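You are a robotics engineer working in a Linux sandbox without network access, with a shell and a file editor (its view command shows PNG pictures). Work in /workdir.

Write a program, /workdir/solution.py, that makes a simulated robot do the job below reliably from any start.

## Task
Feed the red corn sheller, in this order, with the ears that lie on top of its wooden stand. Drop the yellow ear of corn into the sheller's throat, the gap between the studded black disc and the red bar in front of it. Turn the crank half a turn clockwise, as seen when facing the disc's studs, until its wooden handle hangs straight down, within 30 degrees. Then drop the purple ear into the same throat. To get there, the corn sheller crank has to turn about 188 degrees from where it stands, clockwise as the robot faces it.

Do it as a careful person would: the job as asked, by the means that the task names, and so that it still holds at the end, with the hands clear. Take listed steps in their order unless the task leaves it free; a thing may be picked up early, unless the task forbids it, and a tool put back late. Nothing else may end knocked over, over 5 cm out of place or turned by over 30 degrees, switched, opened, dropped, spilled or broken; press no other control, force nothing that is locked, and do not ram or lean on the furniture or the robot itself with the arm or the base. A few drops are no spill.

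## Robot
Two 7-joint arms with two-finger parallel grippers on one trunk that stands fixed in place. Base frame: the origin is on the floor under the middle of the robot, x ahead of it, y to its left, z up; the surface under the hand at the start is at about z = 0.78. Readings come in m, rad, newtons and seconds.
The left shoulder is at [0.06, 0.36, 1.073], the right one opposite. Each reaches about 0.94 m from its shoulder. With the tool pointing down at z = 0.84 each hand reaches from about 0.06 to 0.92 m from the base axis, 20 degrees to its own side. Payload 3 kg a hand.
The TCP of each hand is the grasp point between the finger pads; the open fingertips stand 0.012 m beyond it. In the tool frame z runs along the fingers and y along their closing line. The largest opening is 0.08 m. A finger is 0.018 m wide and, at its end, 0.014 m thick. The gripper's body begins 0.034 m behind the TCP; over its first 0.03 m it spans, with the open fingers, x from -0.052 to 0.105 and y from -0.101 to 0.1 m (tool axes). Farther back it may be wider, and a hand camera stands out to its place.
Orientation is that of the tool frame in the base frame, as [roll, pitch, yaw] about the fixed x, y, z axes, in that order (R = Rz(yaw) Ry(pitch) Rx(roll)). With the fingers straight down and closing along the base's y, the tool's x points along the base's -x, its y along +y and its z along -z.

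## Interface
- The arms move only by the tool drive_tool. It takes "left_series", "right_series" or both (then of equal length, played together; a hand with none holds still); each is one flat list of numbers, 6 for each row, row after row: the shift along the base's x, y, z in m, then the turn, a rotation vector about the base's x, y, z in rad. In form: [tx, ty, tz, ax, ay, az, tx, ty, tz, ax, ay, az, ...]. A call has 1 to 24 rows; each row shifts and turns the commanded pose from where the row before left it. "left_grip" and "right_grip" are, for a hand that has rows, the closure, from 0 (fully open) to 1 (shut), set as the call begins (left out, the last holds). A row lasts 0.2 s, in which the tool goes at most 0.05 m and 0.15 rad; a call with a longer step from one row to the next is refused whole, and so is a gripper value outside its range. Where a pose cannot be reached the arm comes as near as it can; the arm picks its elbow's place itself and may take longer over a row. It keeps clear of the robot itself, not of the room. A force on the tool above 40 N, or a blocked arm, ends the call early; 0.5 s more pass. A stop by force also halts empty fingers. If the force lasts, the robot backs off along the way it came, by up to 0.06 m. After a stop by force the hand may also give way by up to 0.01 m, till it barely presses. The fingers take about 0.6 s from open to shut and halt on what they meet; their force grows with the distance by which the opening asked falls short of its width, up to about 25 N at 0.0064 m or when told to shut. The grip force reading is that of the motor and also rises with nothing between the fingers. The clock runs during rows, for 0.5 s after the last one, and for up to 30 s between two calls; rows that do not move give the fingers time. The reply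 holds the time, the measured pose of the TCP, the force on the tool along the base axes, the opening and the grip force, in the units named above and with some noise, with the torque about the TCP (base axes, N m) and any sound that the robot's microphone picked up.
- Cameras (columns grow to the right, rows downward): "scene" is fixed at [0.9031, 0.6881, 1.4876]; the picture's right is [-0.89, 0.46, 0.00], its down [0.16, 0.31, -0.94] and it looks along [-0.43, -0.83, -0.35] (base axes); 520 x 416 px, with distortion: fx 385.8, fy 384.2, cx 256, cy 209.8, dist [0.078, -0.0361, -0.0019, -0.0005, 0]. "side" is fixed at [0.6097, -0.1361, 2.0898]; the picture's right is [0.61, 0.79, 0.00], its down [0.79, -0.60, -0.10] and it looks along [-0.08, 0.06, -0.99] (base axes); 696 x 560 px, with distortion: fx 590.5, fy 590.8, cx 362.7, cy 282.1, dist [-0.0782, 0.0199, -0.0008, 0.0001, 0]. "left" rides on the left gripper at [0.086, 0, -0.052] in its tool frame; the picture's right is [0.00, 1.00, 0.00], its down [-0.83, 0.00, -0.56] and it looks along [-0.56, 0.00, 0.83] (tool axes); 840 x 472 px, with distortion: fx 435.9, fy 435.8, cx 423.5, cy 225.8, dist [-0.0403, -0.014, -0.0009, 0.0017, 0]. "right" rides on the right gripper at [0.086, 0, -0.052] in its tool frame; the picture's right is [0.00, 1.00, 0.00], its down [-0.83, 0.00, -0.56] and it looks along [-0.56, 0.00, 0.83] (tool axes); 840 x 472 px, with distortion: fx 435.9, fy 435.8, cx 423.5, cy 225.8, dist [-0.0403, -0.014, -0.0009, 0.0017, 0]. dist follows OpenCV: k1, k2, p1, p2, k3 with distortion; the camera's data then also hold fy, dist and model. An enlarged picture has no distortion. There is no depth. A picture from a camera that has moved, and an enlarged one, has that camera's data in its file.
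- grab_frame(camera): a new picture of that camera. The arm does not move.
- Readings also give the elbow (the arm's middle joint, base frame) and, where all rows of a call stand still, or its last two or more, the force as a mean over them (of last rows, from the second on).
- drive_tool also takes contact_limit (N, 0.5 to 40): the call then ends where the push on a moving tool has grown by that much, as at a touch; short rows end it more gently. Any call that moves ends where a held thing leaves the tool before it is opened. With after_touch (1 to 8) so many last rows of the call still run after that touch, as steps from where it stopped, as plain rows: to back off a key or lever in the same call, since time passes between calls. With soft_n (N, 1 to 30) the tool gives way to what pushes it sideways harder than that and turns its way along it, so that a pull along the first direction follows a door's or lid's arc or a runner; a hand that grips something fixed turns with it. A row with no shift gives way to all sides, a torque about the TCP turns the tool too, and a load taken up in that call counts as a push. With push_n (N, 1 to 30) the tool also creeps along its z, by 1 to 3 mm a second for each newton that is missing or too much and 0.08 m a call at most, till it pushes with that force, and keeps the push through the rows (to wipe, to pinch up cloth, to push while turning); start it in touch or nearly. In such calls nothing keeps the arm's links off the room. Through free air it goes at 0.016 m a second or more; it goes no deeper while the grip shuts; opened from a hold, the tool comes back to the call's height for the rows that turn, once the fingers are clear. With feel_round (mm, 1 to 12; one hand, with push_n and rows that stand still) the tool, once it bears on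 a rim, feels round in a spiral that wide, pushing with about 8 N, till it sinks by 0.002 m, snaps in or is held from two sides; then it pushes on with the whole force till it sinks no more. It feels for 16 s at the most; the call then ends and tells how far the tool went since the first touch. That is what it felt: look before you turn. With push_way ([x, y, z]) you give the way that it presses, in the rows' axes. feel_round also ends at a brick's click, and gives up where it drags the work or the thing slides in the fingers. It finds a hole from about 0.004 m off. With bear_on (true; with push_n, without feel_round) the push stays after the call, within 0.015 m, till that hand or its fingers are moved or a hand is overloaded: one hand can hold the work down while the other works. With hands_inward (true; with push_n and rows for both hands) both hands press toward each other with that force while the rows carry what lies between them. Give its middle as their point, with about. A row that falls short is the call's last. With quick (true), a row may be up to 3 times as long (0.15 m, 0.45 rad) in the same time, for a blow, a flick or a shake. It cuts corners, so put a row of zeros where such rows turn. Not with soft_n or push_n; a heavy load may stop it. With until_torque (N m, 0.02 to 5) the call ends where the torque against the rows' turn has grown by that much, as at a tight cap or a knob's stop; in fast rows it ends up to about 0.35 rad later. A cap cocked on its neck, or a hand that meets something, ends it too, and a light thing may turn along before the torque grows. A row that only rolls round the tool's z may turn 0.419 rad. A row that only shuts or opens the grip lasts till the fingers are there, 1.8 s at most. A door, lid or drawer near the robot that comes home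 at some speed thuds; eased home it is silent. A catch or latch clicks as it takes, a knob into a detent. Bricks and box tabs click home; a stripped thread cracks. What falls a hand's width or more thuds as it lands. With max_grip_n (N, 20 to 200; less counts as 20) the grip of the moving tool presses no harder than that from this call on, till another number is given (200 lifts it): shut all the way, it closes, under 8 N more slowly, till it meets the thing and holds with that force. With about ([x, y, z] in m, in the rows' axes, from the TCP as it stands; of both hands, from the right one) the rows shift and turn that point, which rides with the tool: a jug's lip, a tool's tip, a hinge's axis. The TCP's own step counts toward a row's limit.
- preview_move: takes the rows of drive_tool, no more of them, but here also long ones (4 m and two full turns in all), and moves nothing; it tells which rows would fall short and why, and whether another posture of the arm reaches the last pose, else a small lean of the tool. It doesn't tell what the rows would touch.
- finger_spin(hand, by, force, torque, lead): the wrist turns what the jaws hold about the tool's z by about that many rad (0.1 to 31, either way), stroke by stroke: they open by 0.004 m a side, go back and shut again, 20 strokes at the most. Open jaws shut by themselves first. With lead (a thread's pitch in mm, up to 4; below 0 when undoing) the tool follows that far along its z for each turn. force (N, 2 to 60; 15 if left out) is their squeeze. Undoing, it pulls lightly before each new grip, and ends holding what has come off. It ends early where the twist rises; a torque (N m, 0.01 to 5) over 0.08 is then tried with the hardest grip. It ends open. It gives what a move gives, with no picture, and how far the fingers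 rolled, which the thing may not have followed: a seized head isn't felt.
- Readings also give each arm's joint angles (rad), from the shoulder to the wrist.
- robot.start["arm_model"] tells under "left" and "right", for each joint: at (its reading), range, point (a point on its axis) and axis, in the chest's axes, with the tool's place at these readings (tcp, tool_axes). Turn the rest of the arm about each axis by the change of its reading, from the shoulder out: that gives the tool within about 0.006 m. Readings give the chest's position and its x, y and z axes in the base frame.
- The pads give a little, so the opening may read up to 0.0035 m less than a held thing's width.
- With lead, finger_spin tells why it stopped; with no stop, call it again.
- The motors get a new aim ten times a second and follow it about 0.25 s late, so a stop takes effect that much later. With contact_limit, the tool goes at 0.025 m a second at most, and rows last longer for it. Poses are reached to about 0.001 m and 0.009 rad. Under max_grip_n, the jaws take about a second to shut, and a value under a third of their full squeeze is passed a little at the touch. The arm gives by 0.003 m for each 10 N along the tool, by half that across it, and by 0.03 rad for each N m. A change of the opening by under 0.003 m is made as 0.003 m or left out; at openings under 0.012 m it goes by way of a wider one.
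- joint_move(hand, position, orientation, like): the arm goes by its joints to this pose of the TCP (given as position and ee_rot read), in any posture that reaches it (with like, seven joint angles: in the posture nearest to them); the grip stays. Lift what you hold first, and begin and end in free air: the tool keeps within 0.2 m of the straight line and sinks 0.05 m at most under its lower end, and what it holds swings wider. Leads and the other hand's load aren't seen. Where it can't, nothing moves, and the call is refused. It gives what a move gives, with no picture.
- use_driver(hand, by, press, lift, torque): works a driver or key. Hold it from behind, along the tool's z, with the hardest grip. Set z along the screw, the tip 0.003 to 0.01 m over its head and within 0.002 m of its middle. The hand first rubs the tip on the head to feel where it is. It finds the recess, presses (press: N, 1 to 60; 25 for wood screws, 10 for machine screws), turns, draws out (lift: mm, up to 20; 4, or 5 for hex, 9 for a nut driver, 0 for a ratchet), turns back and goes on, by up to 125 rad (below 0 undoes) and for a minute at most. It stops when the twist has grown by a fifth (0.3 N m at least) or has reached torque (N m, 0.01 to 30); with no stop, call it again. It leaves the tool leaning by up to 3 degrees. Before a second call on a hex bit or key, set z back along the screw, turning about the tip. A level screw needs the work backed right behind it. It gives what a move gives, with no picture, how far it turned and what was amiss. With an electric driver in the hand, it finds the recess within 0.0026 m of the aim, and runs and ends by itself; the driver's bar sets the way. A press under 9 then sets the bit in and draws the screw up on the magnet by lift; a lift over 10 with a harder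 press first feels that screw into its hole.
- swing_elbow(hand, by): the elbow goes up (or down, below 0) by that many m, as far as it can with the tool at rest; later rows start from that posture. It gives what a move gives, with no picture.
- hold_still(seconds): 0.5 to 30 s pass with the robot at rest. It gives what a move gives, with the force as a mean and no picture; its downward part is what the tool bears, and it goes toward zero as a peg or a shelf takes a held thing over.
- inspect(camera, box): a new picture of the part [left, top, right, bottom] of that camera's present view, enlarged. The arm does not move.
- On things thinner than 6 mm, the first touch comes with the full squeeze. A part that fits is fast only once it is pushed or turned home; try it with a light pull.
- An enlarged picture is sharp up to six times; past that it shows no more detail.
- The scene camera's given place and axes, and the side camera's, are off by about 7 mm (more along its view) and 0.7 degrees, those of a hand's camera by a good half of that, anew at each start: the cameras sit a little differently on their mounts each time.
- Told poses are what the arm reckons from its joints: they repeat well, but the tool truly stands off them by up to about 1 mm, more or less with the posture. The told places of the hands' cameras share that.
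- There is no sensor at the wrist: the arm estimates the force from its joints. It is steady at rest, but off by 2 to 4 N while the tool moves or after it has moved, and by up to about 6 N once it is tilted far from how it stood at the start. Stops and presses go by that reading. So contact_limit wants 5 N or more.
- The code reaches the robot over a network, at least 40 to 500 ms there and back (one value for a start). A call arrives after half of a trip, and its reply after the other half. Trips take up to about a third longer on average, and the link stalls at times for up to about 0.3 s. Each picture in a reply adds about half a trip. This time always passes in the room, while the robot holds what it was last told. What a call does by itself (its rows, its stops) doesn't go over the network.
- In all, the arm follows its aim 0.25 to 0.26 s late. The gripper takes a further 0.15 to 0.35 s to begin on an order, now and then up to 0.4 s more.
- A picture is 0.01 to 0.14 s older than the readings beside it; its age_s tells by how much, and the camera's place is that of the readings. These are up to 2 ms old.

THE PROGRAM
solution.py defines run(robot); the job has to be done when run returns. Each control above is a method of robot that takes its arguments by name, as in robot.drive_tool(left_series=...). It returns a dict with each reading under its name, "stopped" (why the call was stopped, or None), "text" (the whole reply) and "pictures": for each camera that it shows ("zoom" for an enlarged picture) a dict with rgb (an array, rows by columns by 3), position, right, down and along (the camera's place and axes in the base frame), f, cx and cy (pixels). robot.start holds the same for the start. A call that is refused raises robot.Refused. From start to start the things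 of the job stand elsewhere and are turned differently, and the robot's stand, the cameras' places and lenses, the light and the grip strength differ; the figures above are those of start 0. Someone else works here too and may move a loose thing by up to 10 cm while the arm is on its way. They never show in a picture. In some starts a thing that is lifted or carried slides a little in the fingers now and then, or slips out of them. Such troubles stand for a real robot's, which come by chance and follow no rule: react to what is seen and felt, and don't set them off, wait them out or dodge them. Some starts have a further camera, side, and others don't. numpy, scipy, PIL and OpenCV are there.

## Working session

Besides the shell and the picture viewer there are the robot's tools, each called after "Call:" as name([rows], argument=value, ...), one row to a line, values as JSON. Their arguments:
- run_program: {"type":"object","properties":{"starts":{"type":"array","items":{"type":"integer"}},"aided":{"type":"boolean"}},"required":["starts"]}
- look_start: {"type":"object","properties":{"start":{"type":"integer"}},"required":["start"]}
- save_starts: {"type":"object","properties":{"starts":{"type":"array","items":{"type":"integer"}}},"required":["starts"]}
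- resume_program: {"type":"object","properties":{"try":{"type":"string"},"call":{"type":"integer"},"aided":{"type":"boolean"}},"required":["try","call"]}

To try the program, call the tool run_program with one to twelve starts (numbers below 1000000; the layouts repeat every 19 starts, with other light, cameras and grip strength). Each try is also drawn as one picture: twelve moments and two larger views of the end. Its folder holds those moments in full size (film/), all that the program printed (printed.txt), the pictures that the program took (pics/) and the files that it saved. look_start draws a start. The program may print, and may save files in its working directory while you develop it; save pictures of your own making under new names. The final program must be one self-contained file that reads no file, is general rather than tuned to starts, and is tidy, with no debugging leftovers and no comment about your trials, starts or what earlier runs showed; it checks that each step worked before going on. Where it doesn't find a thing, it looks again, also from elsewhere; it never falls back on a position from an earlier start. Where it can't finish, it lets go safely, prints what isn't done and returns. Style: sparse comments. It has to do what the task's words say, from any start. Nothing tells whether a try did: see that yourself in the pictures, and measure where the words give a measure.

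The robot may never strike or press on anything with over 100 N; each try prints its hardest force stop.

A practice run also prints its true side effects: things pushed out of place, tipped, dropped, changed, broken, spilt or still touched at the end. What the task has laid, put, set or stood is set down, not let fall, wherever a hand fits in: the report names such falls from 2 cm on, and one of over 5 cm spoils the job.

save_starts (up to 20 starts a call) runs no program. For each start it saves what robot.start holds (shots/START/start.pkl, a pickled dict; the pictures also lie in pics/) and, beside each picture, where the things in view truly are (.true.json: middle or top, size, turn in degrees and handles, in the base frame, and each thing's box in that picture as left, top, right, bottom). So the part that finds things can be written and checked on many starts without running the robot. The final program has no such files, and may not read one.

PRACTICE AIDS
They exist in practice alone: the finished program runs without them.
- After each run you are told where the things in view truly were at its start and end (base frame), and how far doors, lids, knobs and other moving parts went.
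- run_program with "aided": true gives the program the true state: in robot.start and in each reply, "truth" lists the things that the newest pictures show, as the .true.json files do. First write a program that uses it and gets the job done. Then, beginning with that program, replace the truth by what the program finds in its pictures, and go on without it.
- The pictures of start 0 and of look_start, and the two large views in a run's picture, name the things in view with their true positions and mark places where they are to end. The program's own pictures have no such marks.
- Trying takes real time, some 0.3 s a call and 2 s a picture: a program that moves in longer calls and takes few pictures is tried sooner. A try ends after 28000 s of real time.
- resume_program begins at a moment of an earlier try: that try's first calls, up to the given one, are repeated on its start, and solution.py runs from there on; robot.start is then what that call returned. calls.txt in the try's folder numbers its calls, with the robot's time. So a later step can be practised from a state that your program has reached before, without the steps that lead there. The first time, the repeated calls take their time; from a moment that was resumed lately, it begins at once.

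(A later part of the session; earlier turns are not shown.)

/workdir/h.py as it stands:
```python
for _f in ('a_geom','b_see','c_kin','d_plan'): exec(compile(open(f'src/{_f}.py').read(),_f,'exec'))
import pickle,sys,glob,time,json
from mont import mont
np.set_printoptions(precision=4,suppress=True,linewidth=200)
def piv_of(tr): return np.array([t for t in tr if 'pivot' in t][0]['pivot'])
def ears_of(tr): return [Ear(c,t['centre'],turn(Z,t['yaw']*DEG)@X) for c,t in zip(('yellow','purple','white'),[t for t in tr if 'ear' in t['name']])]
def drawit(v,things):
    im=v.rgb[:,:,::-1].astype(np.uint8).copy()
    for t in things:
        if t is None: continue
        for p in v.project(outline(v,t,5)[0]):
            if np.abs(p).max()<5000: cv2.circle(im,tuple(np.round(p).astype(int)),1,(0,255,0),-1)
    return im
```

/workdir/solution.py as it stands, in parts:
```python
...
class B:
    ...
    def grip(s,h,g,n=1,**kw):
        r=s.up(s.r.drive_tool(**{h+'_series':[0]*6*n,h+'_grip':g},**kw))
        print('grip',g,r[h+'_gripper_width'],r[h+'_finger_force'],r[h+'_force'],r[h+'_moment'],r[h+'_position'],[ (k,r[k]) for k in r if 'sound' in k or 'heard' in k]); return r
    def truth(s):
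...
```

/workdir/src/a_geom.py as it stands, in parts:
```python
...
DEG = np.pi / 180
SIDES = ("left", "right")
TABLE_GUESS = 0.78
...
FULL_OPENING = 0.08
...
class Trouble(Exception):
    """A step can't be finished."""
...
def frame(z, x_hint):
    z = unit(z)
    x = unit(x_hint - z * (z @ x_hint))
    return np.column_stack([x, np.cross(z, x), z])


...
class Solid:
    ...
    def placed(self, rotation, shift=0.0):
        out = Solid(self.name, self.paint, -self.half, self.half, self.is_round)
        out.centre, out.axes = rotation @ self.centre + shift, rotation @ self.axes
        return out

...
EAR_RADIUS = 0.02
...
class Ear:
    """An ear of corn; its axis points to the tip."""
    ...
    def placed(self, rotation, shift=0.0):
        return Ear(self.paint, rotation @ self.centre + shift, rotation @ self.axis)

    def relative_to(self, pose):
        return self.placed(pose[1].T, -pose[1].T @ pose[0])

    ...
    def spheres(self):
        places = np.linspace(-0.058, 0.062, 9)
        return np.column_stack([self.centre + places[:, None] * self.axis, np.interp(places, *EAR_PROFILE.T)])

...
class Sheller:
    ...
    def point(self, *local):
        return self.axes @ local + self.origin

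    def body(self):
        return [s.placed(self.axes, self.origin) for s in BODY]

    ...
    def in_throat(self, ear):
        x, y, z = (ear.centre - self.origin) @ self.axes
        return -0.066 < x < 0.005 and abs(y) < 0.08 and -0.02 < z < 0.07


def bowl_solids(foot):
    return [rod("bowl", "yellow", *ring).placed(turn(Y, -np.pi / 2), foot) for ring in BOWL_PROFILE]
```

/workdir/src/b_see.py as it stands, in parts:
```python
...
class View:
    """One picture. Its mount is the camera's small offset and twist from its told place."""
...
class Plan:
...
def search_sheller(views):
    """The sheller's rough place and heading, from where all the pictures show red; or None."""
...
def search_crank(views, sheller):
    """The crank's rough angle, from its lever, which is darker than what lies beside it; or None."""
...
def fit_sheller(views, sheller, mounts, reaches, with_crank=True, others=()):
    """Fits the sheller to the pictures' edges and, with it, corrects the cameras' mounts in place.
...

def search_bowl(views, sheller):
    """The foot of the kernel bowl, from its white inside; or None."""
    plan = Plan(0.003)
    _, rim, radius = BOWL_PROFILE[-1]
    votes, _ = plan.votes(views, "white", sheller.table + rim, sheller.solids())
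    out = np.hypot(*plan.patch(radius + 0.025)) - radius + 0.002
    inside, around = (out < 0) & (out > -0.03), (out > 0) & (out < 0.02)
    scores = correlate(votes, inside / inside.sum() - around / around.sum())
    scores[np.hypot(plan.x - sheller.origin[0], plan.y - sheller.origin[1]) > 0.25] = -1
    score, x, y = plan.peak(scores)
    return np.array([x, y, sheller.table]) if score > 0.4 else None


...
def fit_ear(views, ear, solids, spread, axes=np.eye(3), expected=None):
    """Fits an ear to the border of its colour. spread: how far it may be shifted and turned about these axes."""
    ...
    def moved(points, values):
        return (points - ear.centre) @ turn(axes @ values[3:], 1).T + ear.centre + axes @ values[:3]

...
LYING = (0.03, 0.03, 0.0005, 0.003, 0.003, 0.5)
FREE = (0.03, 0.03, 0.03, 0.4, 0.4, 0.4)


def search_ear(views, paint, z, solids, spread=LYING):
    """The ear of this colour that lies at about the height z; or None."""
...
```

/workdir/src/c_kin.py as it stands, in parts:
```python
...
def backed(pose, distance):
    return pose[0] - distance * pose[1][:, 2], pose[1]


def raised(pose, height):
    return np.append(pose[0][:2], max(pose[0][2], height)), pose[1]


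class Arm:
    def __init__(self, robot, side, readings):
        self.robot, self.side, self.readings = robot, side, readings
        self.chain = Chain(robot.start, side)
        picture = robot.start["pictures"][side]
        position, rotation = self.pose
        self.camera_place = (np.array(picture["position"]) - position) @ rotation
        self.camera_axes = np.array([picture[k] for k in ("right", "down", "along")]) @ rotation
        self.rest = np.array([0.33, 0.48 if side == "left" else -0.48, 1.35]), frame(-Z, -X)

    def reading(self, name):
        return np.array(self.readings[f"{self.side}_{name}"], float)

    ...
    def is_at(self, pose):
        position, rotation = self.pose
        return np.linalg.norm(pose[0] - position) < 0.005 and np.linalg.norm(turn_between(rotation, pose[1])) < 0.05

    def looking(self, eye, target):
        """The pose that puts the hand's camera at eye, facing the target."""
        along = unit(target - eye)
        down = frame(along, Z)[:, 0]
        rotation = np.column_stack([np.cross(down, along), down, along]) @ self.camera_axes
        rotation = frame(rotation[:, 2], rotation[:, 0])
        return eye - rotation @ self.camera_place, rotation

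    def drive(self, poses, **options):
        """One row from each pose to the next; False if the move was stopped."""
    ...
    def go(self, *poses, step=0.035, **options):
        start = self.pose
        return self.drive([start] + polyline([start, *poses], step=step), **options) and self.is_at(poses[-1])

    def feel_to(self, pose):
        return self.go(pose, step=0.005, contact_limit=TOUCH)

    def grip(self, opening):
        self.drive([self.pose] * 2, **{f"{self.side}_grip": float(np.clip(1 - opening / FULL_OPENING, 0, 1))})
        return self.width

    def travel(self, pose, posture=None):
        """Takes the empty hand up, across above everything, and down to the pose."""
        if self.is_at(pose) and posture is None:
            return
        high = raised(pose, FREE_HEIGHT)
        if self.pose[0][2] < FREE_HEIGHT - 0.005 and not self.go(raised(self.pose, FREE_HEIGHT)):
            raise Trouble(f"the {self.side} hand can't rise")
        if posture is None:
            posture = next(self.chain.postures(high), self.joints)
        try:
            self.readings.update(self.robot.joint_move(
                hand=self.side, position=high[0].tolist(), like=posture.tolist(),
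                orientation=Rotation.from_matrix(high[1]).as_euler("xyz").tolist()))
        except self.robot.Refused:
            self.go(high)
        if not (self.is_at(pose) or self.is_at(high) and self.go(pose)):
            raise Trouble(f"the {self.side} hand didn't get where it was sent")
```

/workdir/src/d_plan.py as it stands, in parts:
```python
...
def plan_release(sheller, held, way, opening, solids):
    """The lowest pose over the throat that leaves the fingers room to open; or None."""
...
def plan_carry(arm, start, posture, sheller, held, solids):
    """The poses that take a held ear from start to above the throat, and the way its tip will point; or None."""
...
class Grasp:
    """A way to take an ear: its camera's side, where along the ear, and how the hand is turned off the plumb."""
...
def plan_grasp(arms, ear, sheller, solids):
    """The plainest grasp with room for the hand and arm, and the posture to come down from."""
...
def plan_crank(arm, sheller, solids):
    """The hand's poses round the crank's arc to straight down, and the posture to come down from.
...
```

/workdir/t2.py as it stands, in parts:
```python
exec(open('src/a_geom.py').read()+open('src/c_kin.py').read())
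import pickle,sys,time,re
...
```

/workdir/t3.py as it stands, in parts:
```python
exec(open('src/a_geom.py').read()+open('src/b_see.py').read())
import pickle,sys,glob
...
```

```bash
cd /workdir && cat > src/e_job.py <<'EOF'


# ---------------------------------------------------------------- the job

# Places to look from, in the sheller's frame: hand, eye, target.
LOOKOUTS = [
    ("right", (-0.24, 0.0, 0.36), (-0.1, 0.03, -0.22)),
    ("right", (0.0, -0.27, 0.28), (0.06, 0.0, 0.0)),
    ("left", (-0.12, 0.3, 0.3), (0.03, 0.0, -0.02)),
    ("left", (-0.24, 0.33, 0.36), (-0.08, 0.3, -0.22)),
]
THROAT_LOOKOUT = (-0.12, 0.0, 0.29), (-0.02, 0.0, 0.0)
BOWL_LOOKOUT = (-0.33, 0.0, 0.22), (-0.05, 0.0, -0.2)


class Job:
    def __init__(self, robot):
        self.robot = robot
        readings = dict(robot.start)
        self.arms = {side: Arm(robot, side, readings) for side in SIDES}
        self.mounts = {camera: np.zeros(6) for camera in SIDES + ("scene",)}
        self.arm = self.arms["right"]
        self.sheller, self.bowl, self.ears = None, [], {}

    def engage(self, side):
        """Makes this the working arm, with the other out of its way."""
        for arm in self.arms.values():
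            if arm.side != side:
                arm.travel(arm.rest)
        self.arm = self.arms[side]
        return self.arm

    def obstacles(self, but=None):
        return self.sheller.solids() + self.bowl + [ear for paint, ear in self.ears.items() if paint != but]

    def fixtures(self):
        return self.sheller.solids() + self.bowl

    def view(self, camera=None):
        camera = camera or self.arm.side
        return View(camera, self.robot.grab_frame(camera=camera)["pictures"][camera], self.mounts[camera])

    def look_from(self, side, eye, target):
        arm = self.engage(side)
        arm.travel(arm.looking(self.sheller.point(*eye), self.sheller.point(*target)))
        return self.view()

    # ------------------------------------------------------------ looking round

    def survey(self):
        views = [View(camera, self.robot.start["pictures"][camera], mount) for camera, mount in self.mounts.items()]
        for side, y in (("right", -0.2), ("left", 0.2), ("right", 0.0), (None, None)):
            self.sheller = search_sheller(views)
            if self.sheller:
                self.sheller, share = fit_sheller(views, self.sheller, self.mounts, (12, 8, 5, 3), with_crank=False)
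                if share > 0.5:
                    break
            if side is None:
                raise Trouble("the sheller wasn't found")
            for mount in self.mounts.values():
                mount[:] = 0
            arm = self.engage(side)
            arm.travel(arm.looking(np.array([0.3, y, 1.5]), np.array([0.65, y / 2, TABLE_GUESS])))
            views.append(self.view())

        views += [self.look_from(*lookout) for lookout in LOOKOUTS]
        self.sheller, _ = fit_sheller(views, self.sheller, self.mounts, (8, 5, 3), with_crank=False)
        foot = search_bowl(views, self.sheller)
        self.bowl = [] if foot is None else bowl_solids(foot)
        self.read_crank(views)
        for paint in ("yellow", "purple", "white"):
            ear = search_ear(views[-len(LOOKOUTS):], paint, self.sheller.table + EAR_RADIUS, self.fixtures())
            if ear:
                self.ears[paint] = ear

    def read_crank(self, views):
        """Measures the crank's angle, from more sides if these pictures don't tell."""
        more = (self.look_from(*lookout) for lookout in LOOKOUTS[1:3])
        while views[-1] is not None:
            angle = search_crank(views, self.sheller)
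            if angle is not None:
                self.sheller.crank = fit_crank(views, self.sheller, angle, self.bowl)
                return
            views = views + [next(more, None)]
        raise Trouble("the crank wasn't found")

    def spot_ear(self, views, paint):
        """The ear on the stand or, failing that, in the throat, in the bowl or on top of the sheller; or None."""
        sheller, fixtures = self.sheller, self.fixtures()
        ear = search_ear(views, paint, sheller.table + EAR_RADIUS, fixtures)
        if ear and ear_match(views, ear, fixtures)[0] > 0.75:
            return ear
        found = [search_ear(views, paint, sheller.origin[2] + z, fixtures, FREE) for z in (0.01, 0.04, 0.09, -0.17)]
        found = [e for e in found if e and (len(views) > 1 or sheller.in_throat(e))] + [ear] * bool(ear)
        return max(found, key=lambda e: ear_match(views, e, fixtures)[0], default=None)

    def find_ear(self, paint):
        side, views = self.arm.side, []
        lookouts = [(side, *THROAT_LOOKOUT), (side, *BOWL_LOOKOUT)] + sorted(LOOKOUTS, key=lambda l: l[0] != side)
        for lookout in lookouts:
            views.append(self.look_from(*lookout))
            ear = self.spot_ear(views, paint)
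            if ear:
                self.ears[paint] = ear
                return ear
        raise Trouble(f"the {paint} ear wasn't found")

    # ------------------------------------------------------------ feeding an ear

    def feed(self, paint):
        for attempts_left in range(10, -1, -1):
            ear = self.ears.get(paint) or self.find_ear(paint)
            if self.sheller.in_throat(ear):
                return
            if attempts_left:
                self.try_feeding(ear)
        raise Trouble(f"the {paint} ear didn't get into the throat")

    def try_feeding(self, ear):
        grasp, posture = plan_grasp(self.arms.values(), ear, self.sheller, self.obstacles(ear.paint))
        arm = self.engage(grasp.arm.side)
        hover = grasp.hover(ear)
        arm.travel(hover, posture)
        del self.ears[ear.paint]
        seen = self.still_there(ear, 0.008)
        if not seen:
            return
        pose = grasp.pose(seen)
        near = backed(pose, 0.05)
        arm.grip(grasp.opening)
        if arm.go(near) and self.still_there(seen, 0.008) and arm.feel_to(pose) and self.still_there(seen, 0.012):
            arm.grip(0)
            if self.holds_ear() and arm.go(near, hover, step=0.025):
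                self.carry_to_throat(grasp.held(seen))
            if self.holds_ear():
                self.put_back(hover, pose)
            arm.grip(grasp.opening)
        if arm.pose[0][2] < near[0][2] + 0.005:
            arm.go(near, hover)
        arm.grip(FULL_OPENING)

    def still_there(self, ear, tolerance):
        """The ear as the hand's camera shows it now; None if it has been moved."""
        views, fixtures = [self.view()], self.fixtures()
        seen = fit_ear(views, ear, fixtures, LYING)
        shift = np.linalg.norm(seen.spheres() - ear.spheres(), axis=1).mean()
        return seen if shift < tolerance and ear_match(views, seen, fixtures)[0] > 0.55 else None

    def holds_ear(self):
        return 0.024 < self.arm.width < 0.046 and self.arm.reading("finger_force") > 5

    def in_hand(self, held):
        """How the ear sits in the fingers now, in the tool frame."""
        position, rotation = pose = self.arm.pose
        ear = fit_ear([self.view()], held.placed(rotation, position), [], IN_HAND, rotation)
        return ear.relative_to(pose)

    def carry_to_throat(self, held):
        """Ends over the throat with the ear dropped, else wherever it was lost or can't go on."""
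        arm, sheller, solids = self.arm, self.sheller, self.obstacles()
        stations, way = plan_carry(arm, arm.pose, arm.joints, sheller, held, solids) or (None, None)
        if not (stations and arm.go(*stations, step=0.03)):
            return
        for _ in range(3):
            held, opening = self.in_hand(held), arm.width + 0.009
            release = plan_release(sheller, held, way, opening, solids)
            if release is None or not self.holds_ear():
                return
            above = raised(release, stations[-1][0][2])
            if arm.go(above) and arm.feel_to(release):
                arm.grip(opening)
                arm.wait(0.6)
            arm.go(raised(arm.pose, above[0][2]), step=0.015)
            if not self.holds_ear():
                return

    def put_back(self, hover, pose):
        """Lowers the held ear to where it was taken from."""
        arm = self.arm
        if arm.pose[0][2] > pose[0][2] + 0.06:
            arm.go(raised(hover, arm.pose[0][2]), hover, backed(pose, 0.09))
        if self.holds_ear():
            arm.feel_to(pose)

    # ------------------------------------------------------------ turning the crank

    def turn_crank(self):
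        for _ in range(4):
            if abs(self.sheller.crank - np.pi) < 12 * DEG:
                break
            self.try_turning()
        if abs(self.sheller.crank - np.pi) > 25 * DEG:
            raise Trouble("the crank's handle didn't come to hang down")

    def try_turning(self):
        arm = self.engage("right")
        solids = self.sheller.body() + self.bowl + list(self.ears.values())
        planned = self.sheller.crank
        arc, posture = plan_crank(arm, self.sheller, solids)
        ready = backed(arc[0], 0.11)
        arm.travel(ready, posture)
        self.read_crank([self.view("scene"), self.view()])
        if abs(self.sheller.crank - planned) > 2 * DEG or not arm.is_at(ready):
            return
        arm.grip(0.06)
        if arm.go(backed(arc[0], 0.04)) and arm.feel_to(arc[0]) and 0.02 < arm.grip(0) < 0.033:
            for k in range(0, len(arc) - 1, 8):
                if not arm.drive(arc[k:k + 9]) or arm.width < 0.02 or np.linalg.norm(arm.reading("force")) > 32:
                    break
        arm.grip(0.05)
        arm.go(backed(arm.pose, 0.11), step=0.015)
        arm.grip(FULL_OPENING)
        self.read_crank([self.view("scene"), self.look_from(*LOOKOUTS[1])])

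    def clear_hands(self):
        for arm in sorted(self.arms.values(), key=lambda a: a is not self.arm):
            arm.travel(arm.rest)


def run(robot):
    job = Job(robot)
    steps = [("find the sheller", job.survey),
             ("drop the yellow ear into the throat", lambda: job.feed("yellow")),
             ("turn the crank till its handle hangs down", job.turn_crank),
             ("drop the purple ear into the throat", lambda: job.feed("purple"))]
    for k, (_, step) in enumerate(steps):
        try:
            step()
        except (Trouble, robot.Refused) as trouble:
            print(f"Stopped: {trouble}. Not done: {'; '.join(name for name, _ in steps[k:])}.")
            break
    else:
        print("Both ears are in the throat and the crank's handle hangs down.")
    try:
        job.clear_hands()
    except (Trouble, robot.Refused) as trouble:
        print(f"The hands aren't back at rest: {trouble}.")
EOF
python3 - <<'EOF'
s=open('src/b_see.py').read()
s=s.replace('''FREE = (0.03, 0.03, 0.03, 0.4, 0.4, 0.4)
''','''FREE = (0.03, 0.03, 0.03, 0.4, 0.4, 0.4)
IN_HAND = (0.015, 0.001, 0.006, 0.003, 0.2, 0.02)
''')
s=s.replace('''def search_bowl(''','''def fit_crank(views, sheller, angle, others):
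    return fit_sheller(views, Sheller(sheller.origin, sheller.yaw, angle), {}, (5, 3), others=others)[0].crank


def search_bowl(''')
open('src/b_see.py','w').write(s)
s=open('src/c_kin.py').read()
s=s.replace('''    def travel(self''','''    def wait(self, seconds):
        self.readings.update(self.robot.hold_still(seconds=seconds))

    def travel(self''')
open('src/c_kin.py','w').write(s)
EOF
cat > src/z_dev.py <<'EOF'


# ---- development logging only
import pickle as _pk, time as _time
np.set_printoptions(precision=3, suppress=True, linewidth=220)
_LOG = {"views": [], "truth": None, "job": None, "stack": []}
def _fmt(x):
    j = _LOG["job"]; o = j.sheller.origin if j and j.sheller else 0
    if isinstance(x, Ear): return f"Ear({x.paint},{x.centre - (o if x.centre[2] > .3 else 0)},{x.axis})"
    if isinstance(x, Sheller): return f"Sheller({x.origin},{x.yaw:.3f},{x.crank / DEG:.1f})"
    if isinstance(x, Grasp): return f"Grasp({x.arm.side},{x.facing},{x.offset},{np.array([x.roll, x.pitch, x.skew]) / DEG},{x.opening},{x.aside})"
    if isinstance(x, tuple) and len(x) == 2 and getattr(x[1], 'shape', 0) == (3, 3): return f"P({x[0] - o},z{x[1][:, 2]},x{x[1][:, 0]})"
    if isinstance(x, (tuple, list)): return "[" + ",".join(map(_fmt, x[:3])) + "]"
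    if isinstance(x, float): return f"{x:.3f}"
    return str(x)
def _trace(owner, name, post=None):
    f = getattr(owner, name) if owner else globals()[name]
    def g(*a, **k):
        _LOG["stack"].append(name)
        try: r = f(*a, **k)
        finally: _LOG["stack"].pop()
        print("  " * len(_LOG["stack"]) + name, "->", _fmt(r), post(a, r) if post else "")
        return r
    setattr(owner, name, g) if owner else globals().__setitem__(name, g)
def _arm(a, r):
    m = a[0]; R = m.readings
    return f"{m.side} t={R['t']} {_fmt(m.pose)} w={m.width} F={m.reading('force')} {R.get('stopped') or ''} {[(k, R.pop(k)) for k in list(R) if 'sound' in k or 'heard' in k] or ''}"
def _truth(a=None, r=None):
    T = _LOG["truth"]; j = _LOG["job"]
    if not T: return ""
    return "  TRUE " + " ".join(f"{np.array(t['centre']) - j.sheller.origin}y{t['yaw']}t{t['tilt']}" if 'ear' in t['name'] else f"crank{t['now'] - 180:.1f}" for t in T if 'ear' in t['name'] or 'now' in t)
def _hand(a, r):
    T = _LOG["truth"]; j = _LOG["job"]; p, R = j.arm.pose
    return "  TRUE " + " ".join(f"{(np.array(t['centre']) - p) @ R}t{t['tilt']}" for t in T or [] if 'ear' in t['name'] and np.linalg.norm(t['centre'] - p) < 0.08)
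for _n in ("go", "grip", "travel"): _trace(Arm, _n, _arm)
for _n in ("plan_grasp", "plan_release", "plan_carry", "search_bowl", "search_sheller"): _trace(None, _n)
for _n in ("spot_ear", "still_there"): _trace(Job, _n, lambda a, r: f"match {_fmt(_LOG.get('match'))}" + _truth())
_trace(Job, "in_hand", _hand)
_trace(Job, "read_crank", lambda a, r: f"{a[0].sheller.crank / DEG:.1f}" + _truth())
_trace(Job, "survey", lambda a, r: _fmt(a[0].sheller) + _fmt(list(a[0].ears.values())))
for _n in ("try_feeding", "try_turning", "put_back", "find_ear"): _trace(Job, _n)
_match = ear_match
def ear_match(*a):
    _LOG["match"] = r = _match(*a); return r
_drive = Arm.drive
def _d(self, *a, **k):
    r = _drive(self, *a, **k)
    if _LOG["stack"][-1] == "try_turning": print("      arc", _arm((self,), r))
    return r
Arm.drive = _d
def _view(self, camera=None):
    camera = camera or self.arm.side
    r = self.robot.grab_frame(camera=camera); p = r["pictures"][camera]
    _LOG["truth"] = r.get("truth")
    _LOG["views"].append(dict(p, cam=camera, tag="/".join(_LOG["stack"]), truth=r.get("truth"), pose=self.arm.pose, width=self.arm.width))
    print("  " * len(_LOG["stack"]) + f"[view {len(_LOG['views']) - 1} {camera}]")
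    return View(camera, p, self.mounts[camera])
Job.view = _view
_init = Job.__init__
def _i(self, robot):
    _init(self, robot); _LOG["job"] = self
Job.__init__ = _i
_run = run
def run(robot):
    try: _run(robot)
    finally:
        j = _LOG["job"]
        print("cpu", _time.process_time())
        _pk.dump(dict(views=_LOG["views"], mounts=j.mounts, sheller=j.sheller and (j.sheller.origin, j.sheller.yaw, j.sheller.crank)), open("log.pkl", "wb"))
EOF
cat > mk.sh <<'EOF'
cd /workdir; cat src/a_geom.py src/b_see.py src/c_kin.py src/d_plan.py src/e_job.py > solution.py
[ "$1" = dev ] && cat src/z_dev.py >> solution.py
python3 -c "import solution"; wc -l solution.py
EOF
sed -i "s/'d_plan')/'d_plan','e_job')/" h.py; sh mk.sh dev
```

```text
1183 solution.py
```

Call:
run_program(starts=[0], aided=true)

```text
start 0: the program ran to its end; ended at 122 s after 73 calls; force stops 0; side effects: none; picture: runs/007_start0/film.png
truly, at the start (base frame, m): dried corn ear middle [0.331, -0.137, 0.799], turned 54.0 degrees; corn sheller's throat top [0.575, -0.18, 0.985], turned 0.0 degrees; corn sheller crank middle [0.641, -0.177, 1.022], turned to 172.0 degrees (shut 0.0, open 360.0); dried corn ear middle [0.468, 0.068, 0.799], turned -54.0 degrees
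truly, at the end (base frame, m): dried corn ear middle [0.581, -0.185, 1.008], turned 89.0 degrees; corn sheller's throat top [0.575, -0.18, 0.985], turned 0.0 degrees; corn sheller crank middle [0.641, -0.181, 0.978], turned to 358.8 degrees (shut 0.0, open 360.0); dried corn ear middle [0.468, 0.068, 0.799], turned -54.0 degrees
truly, parts that move: corn sheller crank turns from 0 (shut) to 360 (open) degrees: 172 at the start, 171.8 to 358.8 on the way, 358.8 at the end
0.82 ],x[ 0.969 -0.126  0.211]) w=0.0798 F=[-0.7 -0.4  1.8]  
  [view 13 scene]
  [view 14 right]
  read_crank -> None -6.3  TRUE [-0.02  -0.005  0.009]y89.0t93 crank-8.0 [-0.132  0.247 -0.2  ]y-54.0t1
  grip -> 0.060 right t=94.6 P([ 0.168 -0.035  0.239],z[ 0.246  0.517 -0.82 ],x[ 0.969 -0.126  0.211]) w=0.0599 F=[-0.7 -0.4  1.4]  
  go -> True right t=95.8 P([0.185 0.001 0.182],z[ 0.241  0.511 -0.825],x[ 0.971 -0.124  0.207]) w=0.0599 F=[-1.3 -0.8  0.4]  
  go -> True right t=98.2 P([0.196 0.022 0.148],z[ 0.238  0.518 -0.822],x[ 0.971 -0.124  0.203]) w=0.0599 F=[-1.2 -0.3  0.3]  
  grip -> 0.027 right t=99.6 P([0.196 0.022 0.148],z[ 0.237  0.518 -0.822],x[ 0.972 -0.124  0.202]) w=0.0268 F=[-1.3  0.3  0.2]  
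      arc right t=101.7 P([ 0.196 -0.054  0.144],z[ 0.209  0.552 -0.807],x[ 0.978 -0.118  0.173]) w=0.027 F=[ 1.9  6.8 10. ]  
      arc right t=103.9 P([ 0.195 -0.12   0.092],z[ 0.171  0.586 -0.792],x[ 0.985 -0.102  0.138]) w=0.027 F=[-0.3  1.8  9.9]  
      arc right t=106.1 P([ 0.195 -0.149  0.01 ],z[ 0.124  0.623 -0.772],x[ 0.992 -0.077  0.098]) w=0.0268 F=[-3.1  0.6  1. ]  
      arc right t=108.3 P([ 0.195 -0.132 -0.07 ],z[ 0.083  0.65  -0.756],x[ 0.997 -0.054  0.063]) w=0.0268 F=[-0.1  1.2 -1. ]  
      arc right t=110.5 P([ 0.195 -0.078 -0.129],z[ 0.041  0.685 -0.728],x[ 0.999 -0.028  0.03 ]) w=0.0268 F=[-2.4 -2.3  0.8]  
      arc right t=112.7 P([ 0.195 -0.    -0.153],z[-0.002  0.714 -0.701],x[ 1.     0.001 -0.002]) w=0.0268 F=[-2.9 -4.2 -7.1]  
  grip -> 0.050 right t=114.7 P([ 0.195  0.001 -0.153],z[-0.003  0.717 -0.697],x[ 1.     0.002 -0.002]) w=0.0498 F=[-1.  -1.8 -0.2]  
  go -> True right t=116.9 P([ 0.195 -0.079 -0.074],z[-0.006  0.711 -0.703],x[ 1.     0.002 -0.006]) w=0.0498 F=[-0.7 -0.9  1. ]  
  grip -> 0.080 right t=118.1 P([ 0.196 -0.079 -0.074],z[-0.006  0.711 -0.703],x[ 1.     0.002 -0.006]) w=0.0796 F=[-0.8 -0.9  1.2]  
  [view 15 scene]
  travel -> None left t=118.1 P([-0.27   0.659  0.351],z[-0.003 -0.    -1.   ],x[-1.    -0.002  0.003]) w=0.08 F=[-1.6 -0.1 -0.6]  
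    go -> False right t=121.0 P([ 0.195 -0.079  0.243],z[-0.002  0.708 -0.706],x[ 1.     0.    -0.003]) w=0.0796 F=[-0.9 -1.4 -0.6]  
Stopped: the right hand can't rise. Not done: turn the crank till its handle hangs down; drop the purple ear into the throat.
  go -> False right t=121.8 P([ 0.194 -0.079  0.245],z[-0.002  0.709 -0.705],x[ 1.    -0.    -0.003]) w=0.0796 F=[-2.3 -1.6  0.1]  
The hands aren't back at rest: the right hand can't rise.
cpu 9.441209973
```

```bash
cd /workdir && head -75 runs/007_start0/printed.txt | cut -c1-230
```

```text
  search_sheller -> Sheller([ 0.596 -0.178  1.   ],0.131,0.0) 
  travel -> None left t=4.7 P([-0.266  0.662  0.35 ],z[-0.     0.002 -1.   ],x[-1. -0.  0.]) w=0.08 F=[-0.1 -0.2 -0.1]  
  travel -> None right t=5.8 P([-0.177  0.014  0.281],z[-0.344 -0.074 -0.936],x[-0.915 -0.197  0.352]) w=0.08 F=[ 1.  -0.3  0.3]  
  [view 0 right]
  travel -> None left t=5.8 P([-0.266  0.662  0.351],z[-0.     0.002 -1.   ],x[-1.    -0.002  0.   ]) w=0.08 F=[-1.1 -0.7 -0.3]  
    go -> True right t=9.7 P([ 0.021 -0.177  0.246],z[ 0.034  0.172 -0.985],x[-0.208 -0.962 -0.175]) w=0.08 F=[0.3 0.7 1. ]  
  travel -> None right t=9.7 P([ 0.021 -0.177  0.246],z[ 0.034  0.172 -0.985],x[-0.208 -0.962 -0.175]) w=0.08 F=[0.3 0.7 1. ]  
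  [view 1 right]
    go -> True right t=10.6 P([ 0.021 -0.177  0.26 ],z[ 0.034  0.172 -0.985],x[-0.21  -0.962 -0.175]) w=0.08 F=[-0.6  0.1 -0.4]  
  travel -> None right t=12.9 P([-0.268 -0.298  0.35 ],z[ 0.    -0.001 -1.   ],x[-1.    -0.002  0.   ]) w=0.08 F=[ 0.8  0.  -0.2]  
  travel -> None left t=14.7 P([-0.077  0.214  0.267],z[ 0.096 -0.189 -0.977],x[-0.439  0.873 -0.211]) w=0.08 F=[-0.9 -0.7 -0.6]  
  [view 2 left]
  travel -> None right t=14.7 P([-0.268 -0.298  0.35 ],z[ 0.002 -0.001 -1.   ],x[-1.    -0.001 -0.002]) w=0.08 F=[ 0.6 -0.4 -0.8]  
  travel -> None left t=16.8 P([-0.176  0.318  0.283],z[-0.315  0.059 -0.947],x[-0.932  0.169  0.32 ]) w=0.08 F=[-1.1 -1.1 -0.8]  
  [view 3 left]
  search_bowl -> [ 0.586 -0.182  0.779] 
  read_crank -> None -8.2  TRUE [-0.269  0.042 -0.2  ]y54.0t1 crank-8.0 [-0.132  0.247 -0.2  ]y-54.0t1
survey -> None Sheller([ 0.6   -0.179  0.999],0.003,-8.2)[Ear(yellow,[-0.269  0.042 -0.2  ],[ 0.586  0.81  -0.   ]),Ear(purple,[-0.132  0.247 -0.2  ],[ 0.592 -0.806  0.   ]),Ear(white,[ 0.157  0.282 -0.2  ],[-0.02 -1.   -0.  ])]
    plan_carry -> [[P([-0.292  0.009  0.135],z[-0. -0. -1.],x[-0.586 -0.81   0.   ]),P([-0.047 -0.008  0.135],z[ 0.087  0.    -0.996],x[ 0.003 -1.    -0.   ])],1] 
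    plan_release -> P([-0.052 -0.008  0.06 ],z[ 0.174  0.    -0.985],x[ 0.003 -1.    -0.   ]) 
  plan_grasp -> [Grasp(right,-1,0.008,[0. 0. 0.],0.076,[-0.  0. -0.]),[ 0.366 -0.764  0.178  2.253  0.123  1.643 -0.441]] 
  travel -> None left t=22.8 P([-0.27   0.659  0.351],z[-0.002 -0.004 -1.   ],x[-1.    -0.003  0.002]) w=0.08 F=[ 1.2 -0.5  0.2]  
    go -> True right t=27.0 P([-0.293  0.01  -0.06 ],z[ 0.     0.001 -1.   ],x[-0.586 -0.81  -0.001]) w=0.08 F=[0.6 0.5 0.4]  
  travel -> None right t=27.0 P([-0.293  0.01  -0.06 ],z[ 0.     0.001 -1.   ],x[-0.586 -0.81  -0.001]) w=0.08 F=[0.6 0.5 0.4]  
    [view 4 right]
  still_there -> Ear(yellow,[-0.268  0.042 -0.2  ],[ 0.576  0.817 -0.   ]) match [0.920,1.000]  TRUE [-0.269  0.042 -0.2  ]y54.0t1 crank-8.0 [-0.132  0.247 -0.2  ]y-54.0t1
  grip -> 0.076 right t=28.5 P([-0.293  0.01  -0.06 ],z[ 0.     0.001 -1.   ],x[-0.586 -0.81  -0.001]) w=0.076 F=[0.8 0.6 0.2]  
  go -> True right t=29.8 P([-0.271  0.036 -0.15 ],z[ 0.002  0.005 -1.   ],x[-0.574 -0.819 -0.005]) w=0.076 F=[0.7 0.5 0.5]  
    [view 5 right]
  still_there -> Ear(yellow,[-0.268  0.042 -0.2  ],[ 0.589  0.808 -0.001]) match [0.886,1.000]  TRUE [-0.269  0.042 -0.2  ]y54.0t1 crank-8.0 [-0.132  0.247 -0.2  ]y-54.0t1
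  go -> True right t=32.5 P([-0.273  0.035 -0.2  ],z[-0.003 -0.004 -1.   ],x[-0.572 -0.82   0.005]) w=0.076 F=[-0.3  0.9  0.7]  
    [view 6 right]
  still_there -> Ear(yellow,[-0.268  0.042 -0.2  ],[ 0.594  0.804 -0.001]) match [0.887,0.847]  TRUE [-0.269  0.042 -0.2  ]y54.0t1 crank-8.0 [-0.132  0.247 -0.2  ]y-54.0t1
  grip -> 0.039 right t=34.4 P([-0.273  0.035 -0.2  ],z[-0.002 -0.002 -1.   ],x[-0.574 -0.819  0.003]) w=0.0388 F=[-0.4  0.8  0.5]  
  go -> True right t=36.4 P([-0.293  0.01  -0.06 ],z[-0.004 -0.002 -1.   ],x[-0.586 -0.81   0.004]) w=0.0388 F=[ 0.  -0.2 -0.5]  
  plan_carry -> [[P([-0.293  0.01   0.135],z[-0.004 -0.002 -1.   ],x[-0.586 -0.81   0.004]),P([-0.047 -0.008  0.135],z[ 0.087  0.    -0.996],x[ 0.003 -1.    -0.   ])],1] 
  go -> True right t=40.4 P([-0.045 -0.009  0.134],z[ 0.092  0.009 -0.996],x[-0.003 -1.    -0.009]) w=0.0388 F=[ 0.4  0.3 -1.4]  
    [view 7 right]
  in_hand -> Ear(yellow,[-0.008 -0.    -0.   ],[-0.999 -0.036 -0.03 ])   TRUE [-0.007  0.     0.   ]t5
  plan_release -> P([-0.052 -0.009  0.06 ],z[ 0.174 -0.03  -0.984],x[ 0.033 -0.999  0.036]) 
  go -> True right t=41.3 P([-0.053 -0.009  0.135],z[ 0.172 -0.03  -0.985],x[ 0.037 -0.999  0.037]) w=0.0388 F=[-0.3  0.4 -1.4]  
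  go -> True right t=45.0 P([-0.051 -0.009  0.06 ],z[ 0.177 -0.033 -0.984],x[ 0.035 -0.999  0.04 ]) w=0.0388 F=[ 1.  -0.3 -1.6]  
  grip -> 0.048 right t=46.2 P([-0.051 -0.009  0.06 ],z[ 0.177 -0.033 -0.984],x[ 0.035 -0.999  0.04 ]) w=0.0479 F=[ 0.8 -0.3 -0.6]  
  go -> True right t=49.2 P([-0.051 -0.009  0.135],z[ 0.177 -0.033 -0.984],x[ 0.037 -0.999  0.04 ]) w=0.0479 F=[-0.8  0.3 -0.6]  
  grip -> 0.076 right t=50.4 P([-0.051 -0.009  0.135],z[ 0.177 -0.033 -0.984],x[ 0.035 -0.999  0.04 ]) w=0.0758 F=[-0.9  0.2 -0.5]  
  grip -> 0.080 right t=51.3 P([-0.051 -0.009  0.135],z[ 0.177 -0.033 -0.984],x[ 0.035 -0.999  0.04 ]) w=0.0798 F=[-0.8  0.5 -0.5]  
try_feeding -> None 
  travel -> None left t=51.3 P([-0.27   0.659  0.351],z[-0.003 -0.    -1.   ],x[-1.    -0.002  0.003]) w=0.08 F=[-0.2 -0.6 -0.7]  
    go -> True right t=52.7 P([-0.051 -0.008  0.261],z[ 0.175 -0.033 -0.984],x[ 0.037 -0.999  0.04 ]) w=0.0798 F=[ 0.7  0.4 -1. ]  
    go -> True right t=56.6 P([-0.049 -0.001  0.218],z[-0.264 -0.002 -0.965],x[-0.965 -0.003  0.264]) w=0.0798 F=[0.3 0.1 0.5]  
  travel -> None right t=56.6 P([-0.049 -0.001  0.218],z[-0.264 -0.002 -0.965],x[-0.965 -0.003  0.264]) w=0.0798 F=[0.3 0.1 0.5]  
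  [view 8 right]
  spot_ear -> Ear(yellow,[-0.163 -0.44  -0.2  ],[-0.959  0.284 -0.   ]) match [0.804,0.835]  TRUE [-0.02  -0.005  0.009]y89.0t93 crank-8.0 [-0.132  0.247 -0.2  ]y-54.0t1
find_ear -> Ear(yellow,[-0.163 -0.44  -0.2  ],[-0.959  0.284 -0.   ]) 
    plan_carry -> [[P([-0.201 -0.429  0.135],z[ 0. -0. -1.],x[-0.959  0.284 -0.   ]),P([-0.047  0.008  0.135],z[ 0.087  0.    -0.996],x[-0.003  1.     0.   ])],1] 
    plan_release -> P([-0.052  0.008  0.06 ],z[ 0.174  0.    -0.985],x[-0.003  1.     0.   ]) 
  plan_grasp -> [Grasp(right,1,0.008,[0. 0. 0.],0.076,[-0. -0. -0.]),[-0.302 -0.44  -0.253  2.019 -0.107  1.55  -0.242]] 
  travel -> None left t=56.6 P([-0.27   0.659  0.351],z[-0.003 -0.    -1.   ],x[-1.    -0.002  0.003]) w=0.08 F=[-1.5 -0.5  0.6]  
    go -> True right t=58.0 P([-0.049 -0.001  0.261],z[-0.263 -0.002 -0.965],x[-0.965 -0.003  0.263]) w=0.0798 F=[ 1.3  0.4 -0.4]  
    go -> True right t=63.9 P([-0.201 -0.429 -0.06 ],z[ 0.003 -0.008 -1.   ],x[-0.958  0.286 -0.005]) w=0.0798 F=[0.3 1.  0.7]  
  travel -> None right t=63.9 P([-0.201 -0.429 -0.06 ],z[ 0.003 -0.008 -1.   ],x[-0.958  0.286 -0.005]) w=0.0798 F=[0.3 1.  0.7]  
    [view 9 right]
  still_there -> None match [0.804,0.835]  TRUE [-0.02  -0.005  0.009]y89.0t93 crank-8.0 [-0.132  0.247 -0.2  ]y-54.0t1
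try_feeding -> None 
  travel -> None left t=63.9 P([-0.269  0.659  0.351],z[-0.003 -0.    -1.   ],x[-1.    -0.002  0.003]) w=0.08 F=[-0.7 -1.3  0.4]  
    go -> True right t=66.6 P([-0.201 -0.43   0.261],z[ 0.003 -0.008 -1.   ],x[-0.958  0.286 -0.005]) w=0.0798 F=[ 0.   0.7 -0.5]  
    go -> True right t=70.8 P([-0.049  0.001  0.218],z[-0.264  0.001 -0.965],x[-0.965 -0.002  0.264]) w=0.0798 F=[0.3 0.2 1. ]  
  travel -> None right t=70.8 P([-0.049  0.001  0.218],z[-0.264  0.001 -0.965],x[-0.965 -0.002  0.264]) w=0.0798 F=[0.3 0.2 1. ]  
  [view 10 right]
  spot_ear -> Ear(yellow,[-0.165 -0.434 -0.2  ],[-0.985 -0.175 -0.   ]) match [0.790,0.830]  TRUE [-0.02  -0.005  0.009]y89.0t93 crank-8.0 [-0.132  0.247 -0.2  ]y-54.0t1
find_ear -> Ear(yellow,[-0.165 -0.434 -0.2  ],[-0.985 -0.175 -0.   ]) 
    plan_carry -> [[P([-0.204 -0.441  0.135],z[ 0.  0. -1.],x[-0.985 -0.175 -0.   ]),P([-0.047 -0.008  0.135],z[ 0.087  0.    -0.996],x[ 0.003 -1.    -0.   ])],-1] 
    plan_release -> P([-0.052  0.008  0.06 ],z[ 0.174  0.    -0.985],x[-0.003  1.     0.   ]) 
  plan_grasp -> [Grasp(right,1,0.008,[0. 0. 0.],0.076,[-0. -0. -0.]),[-0.332 -0.424 -0.252  2.006 -0.103  1.547 -0.736]] 
  travel -> None left t=70.8 P([-0.27   0.659  0.351],z[-0.003 -0.    -1.   ],x[-1.    -0.002  0.003]) w=0.08 F=[-0.8 -0.7 -0.3]  
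```

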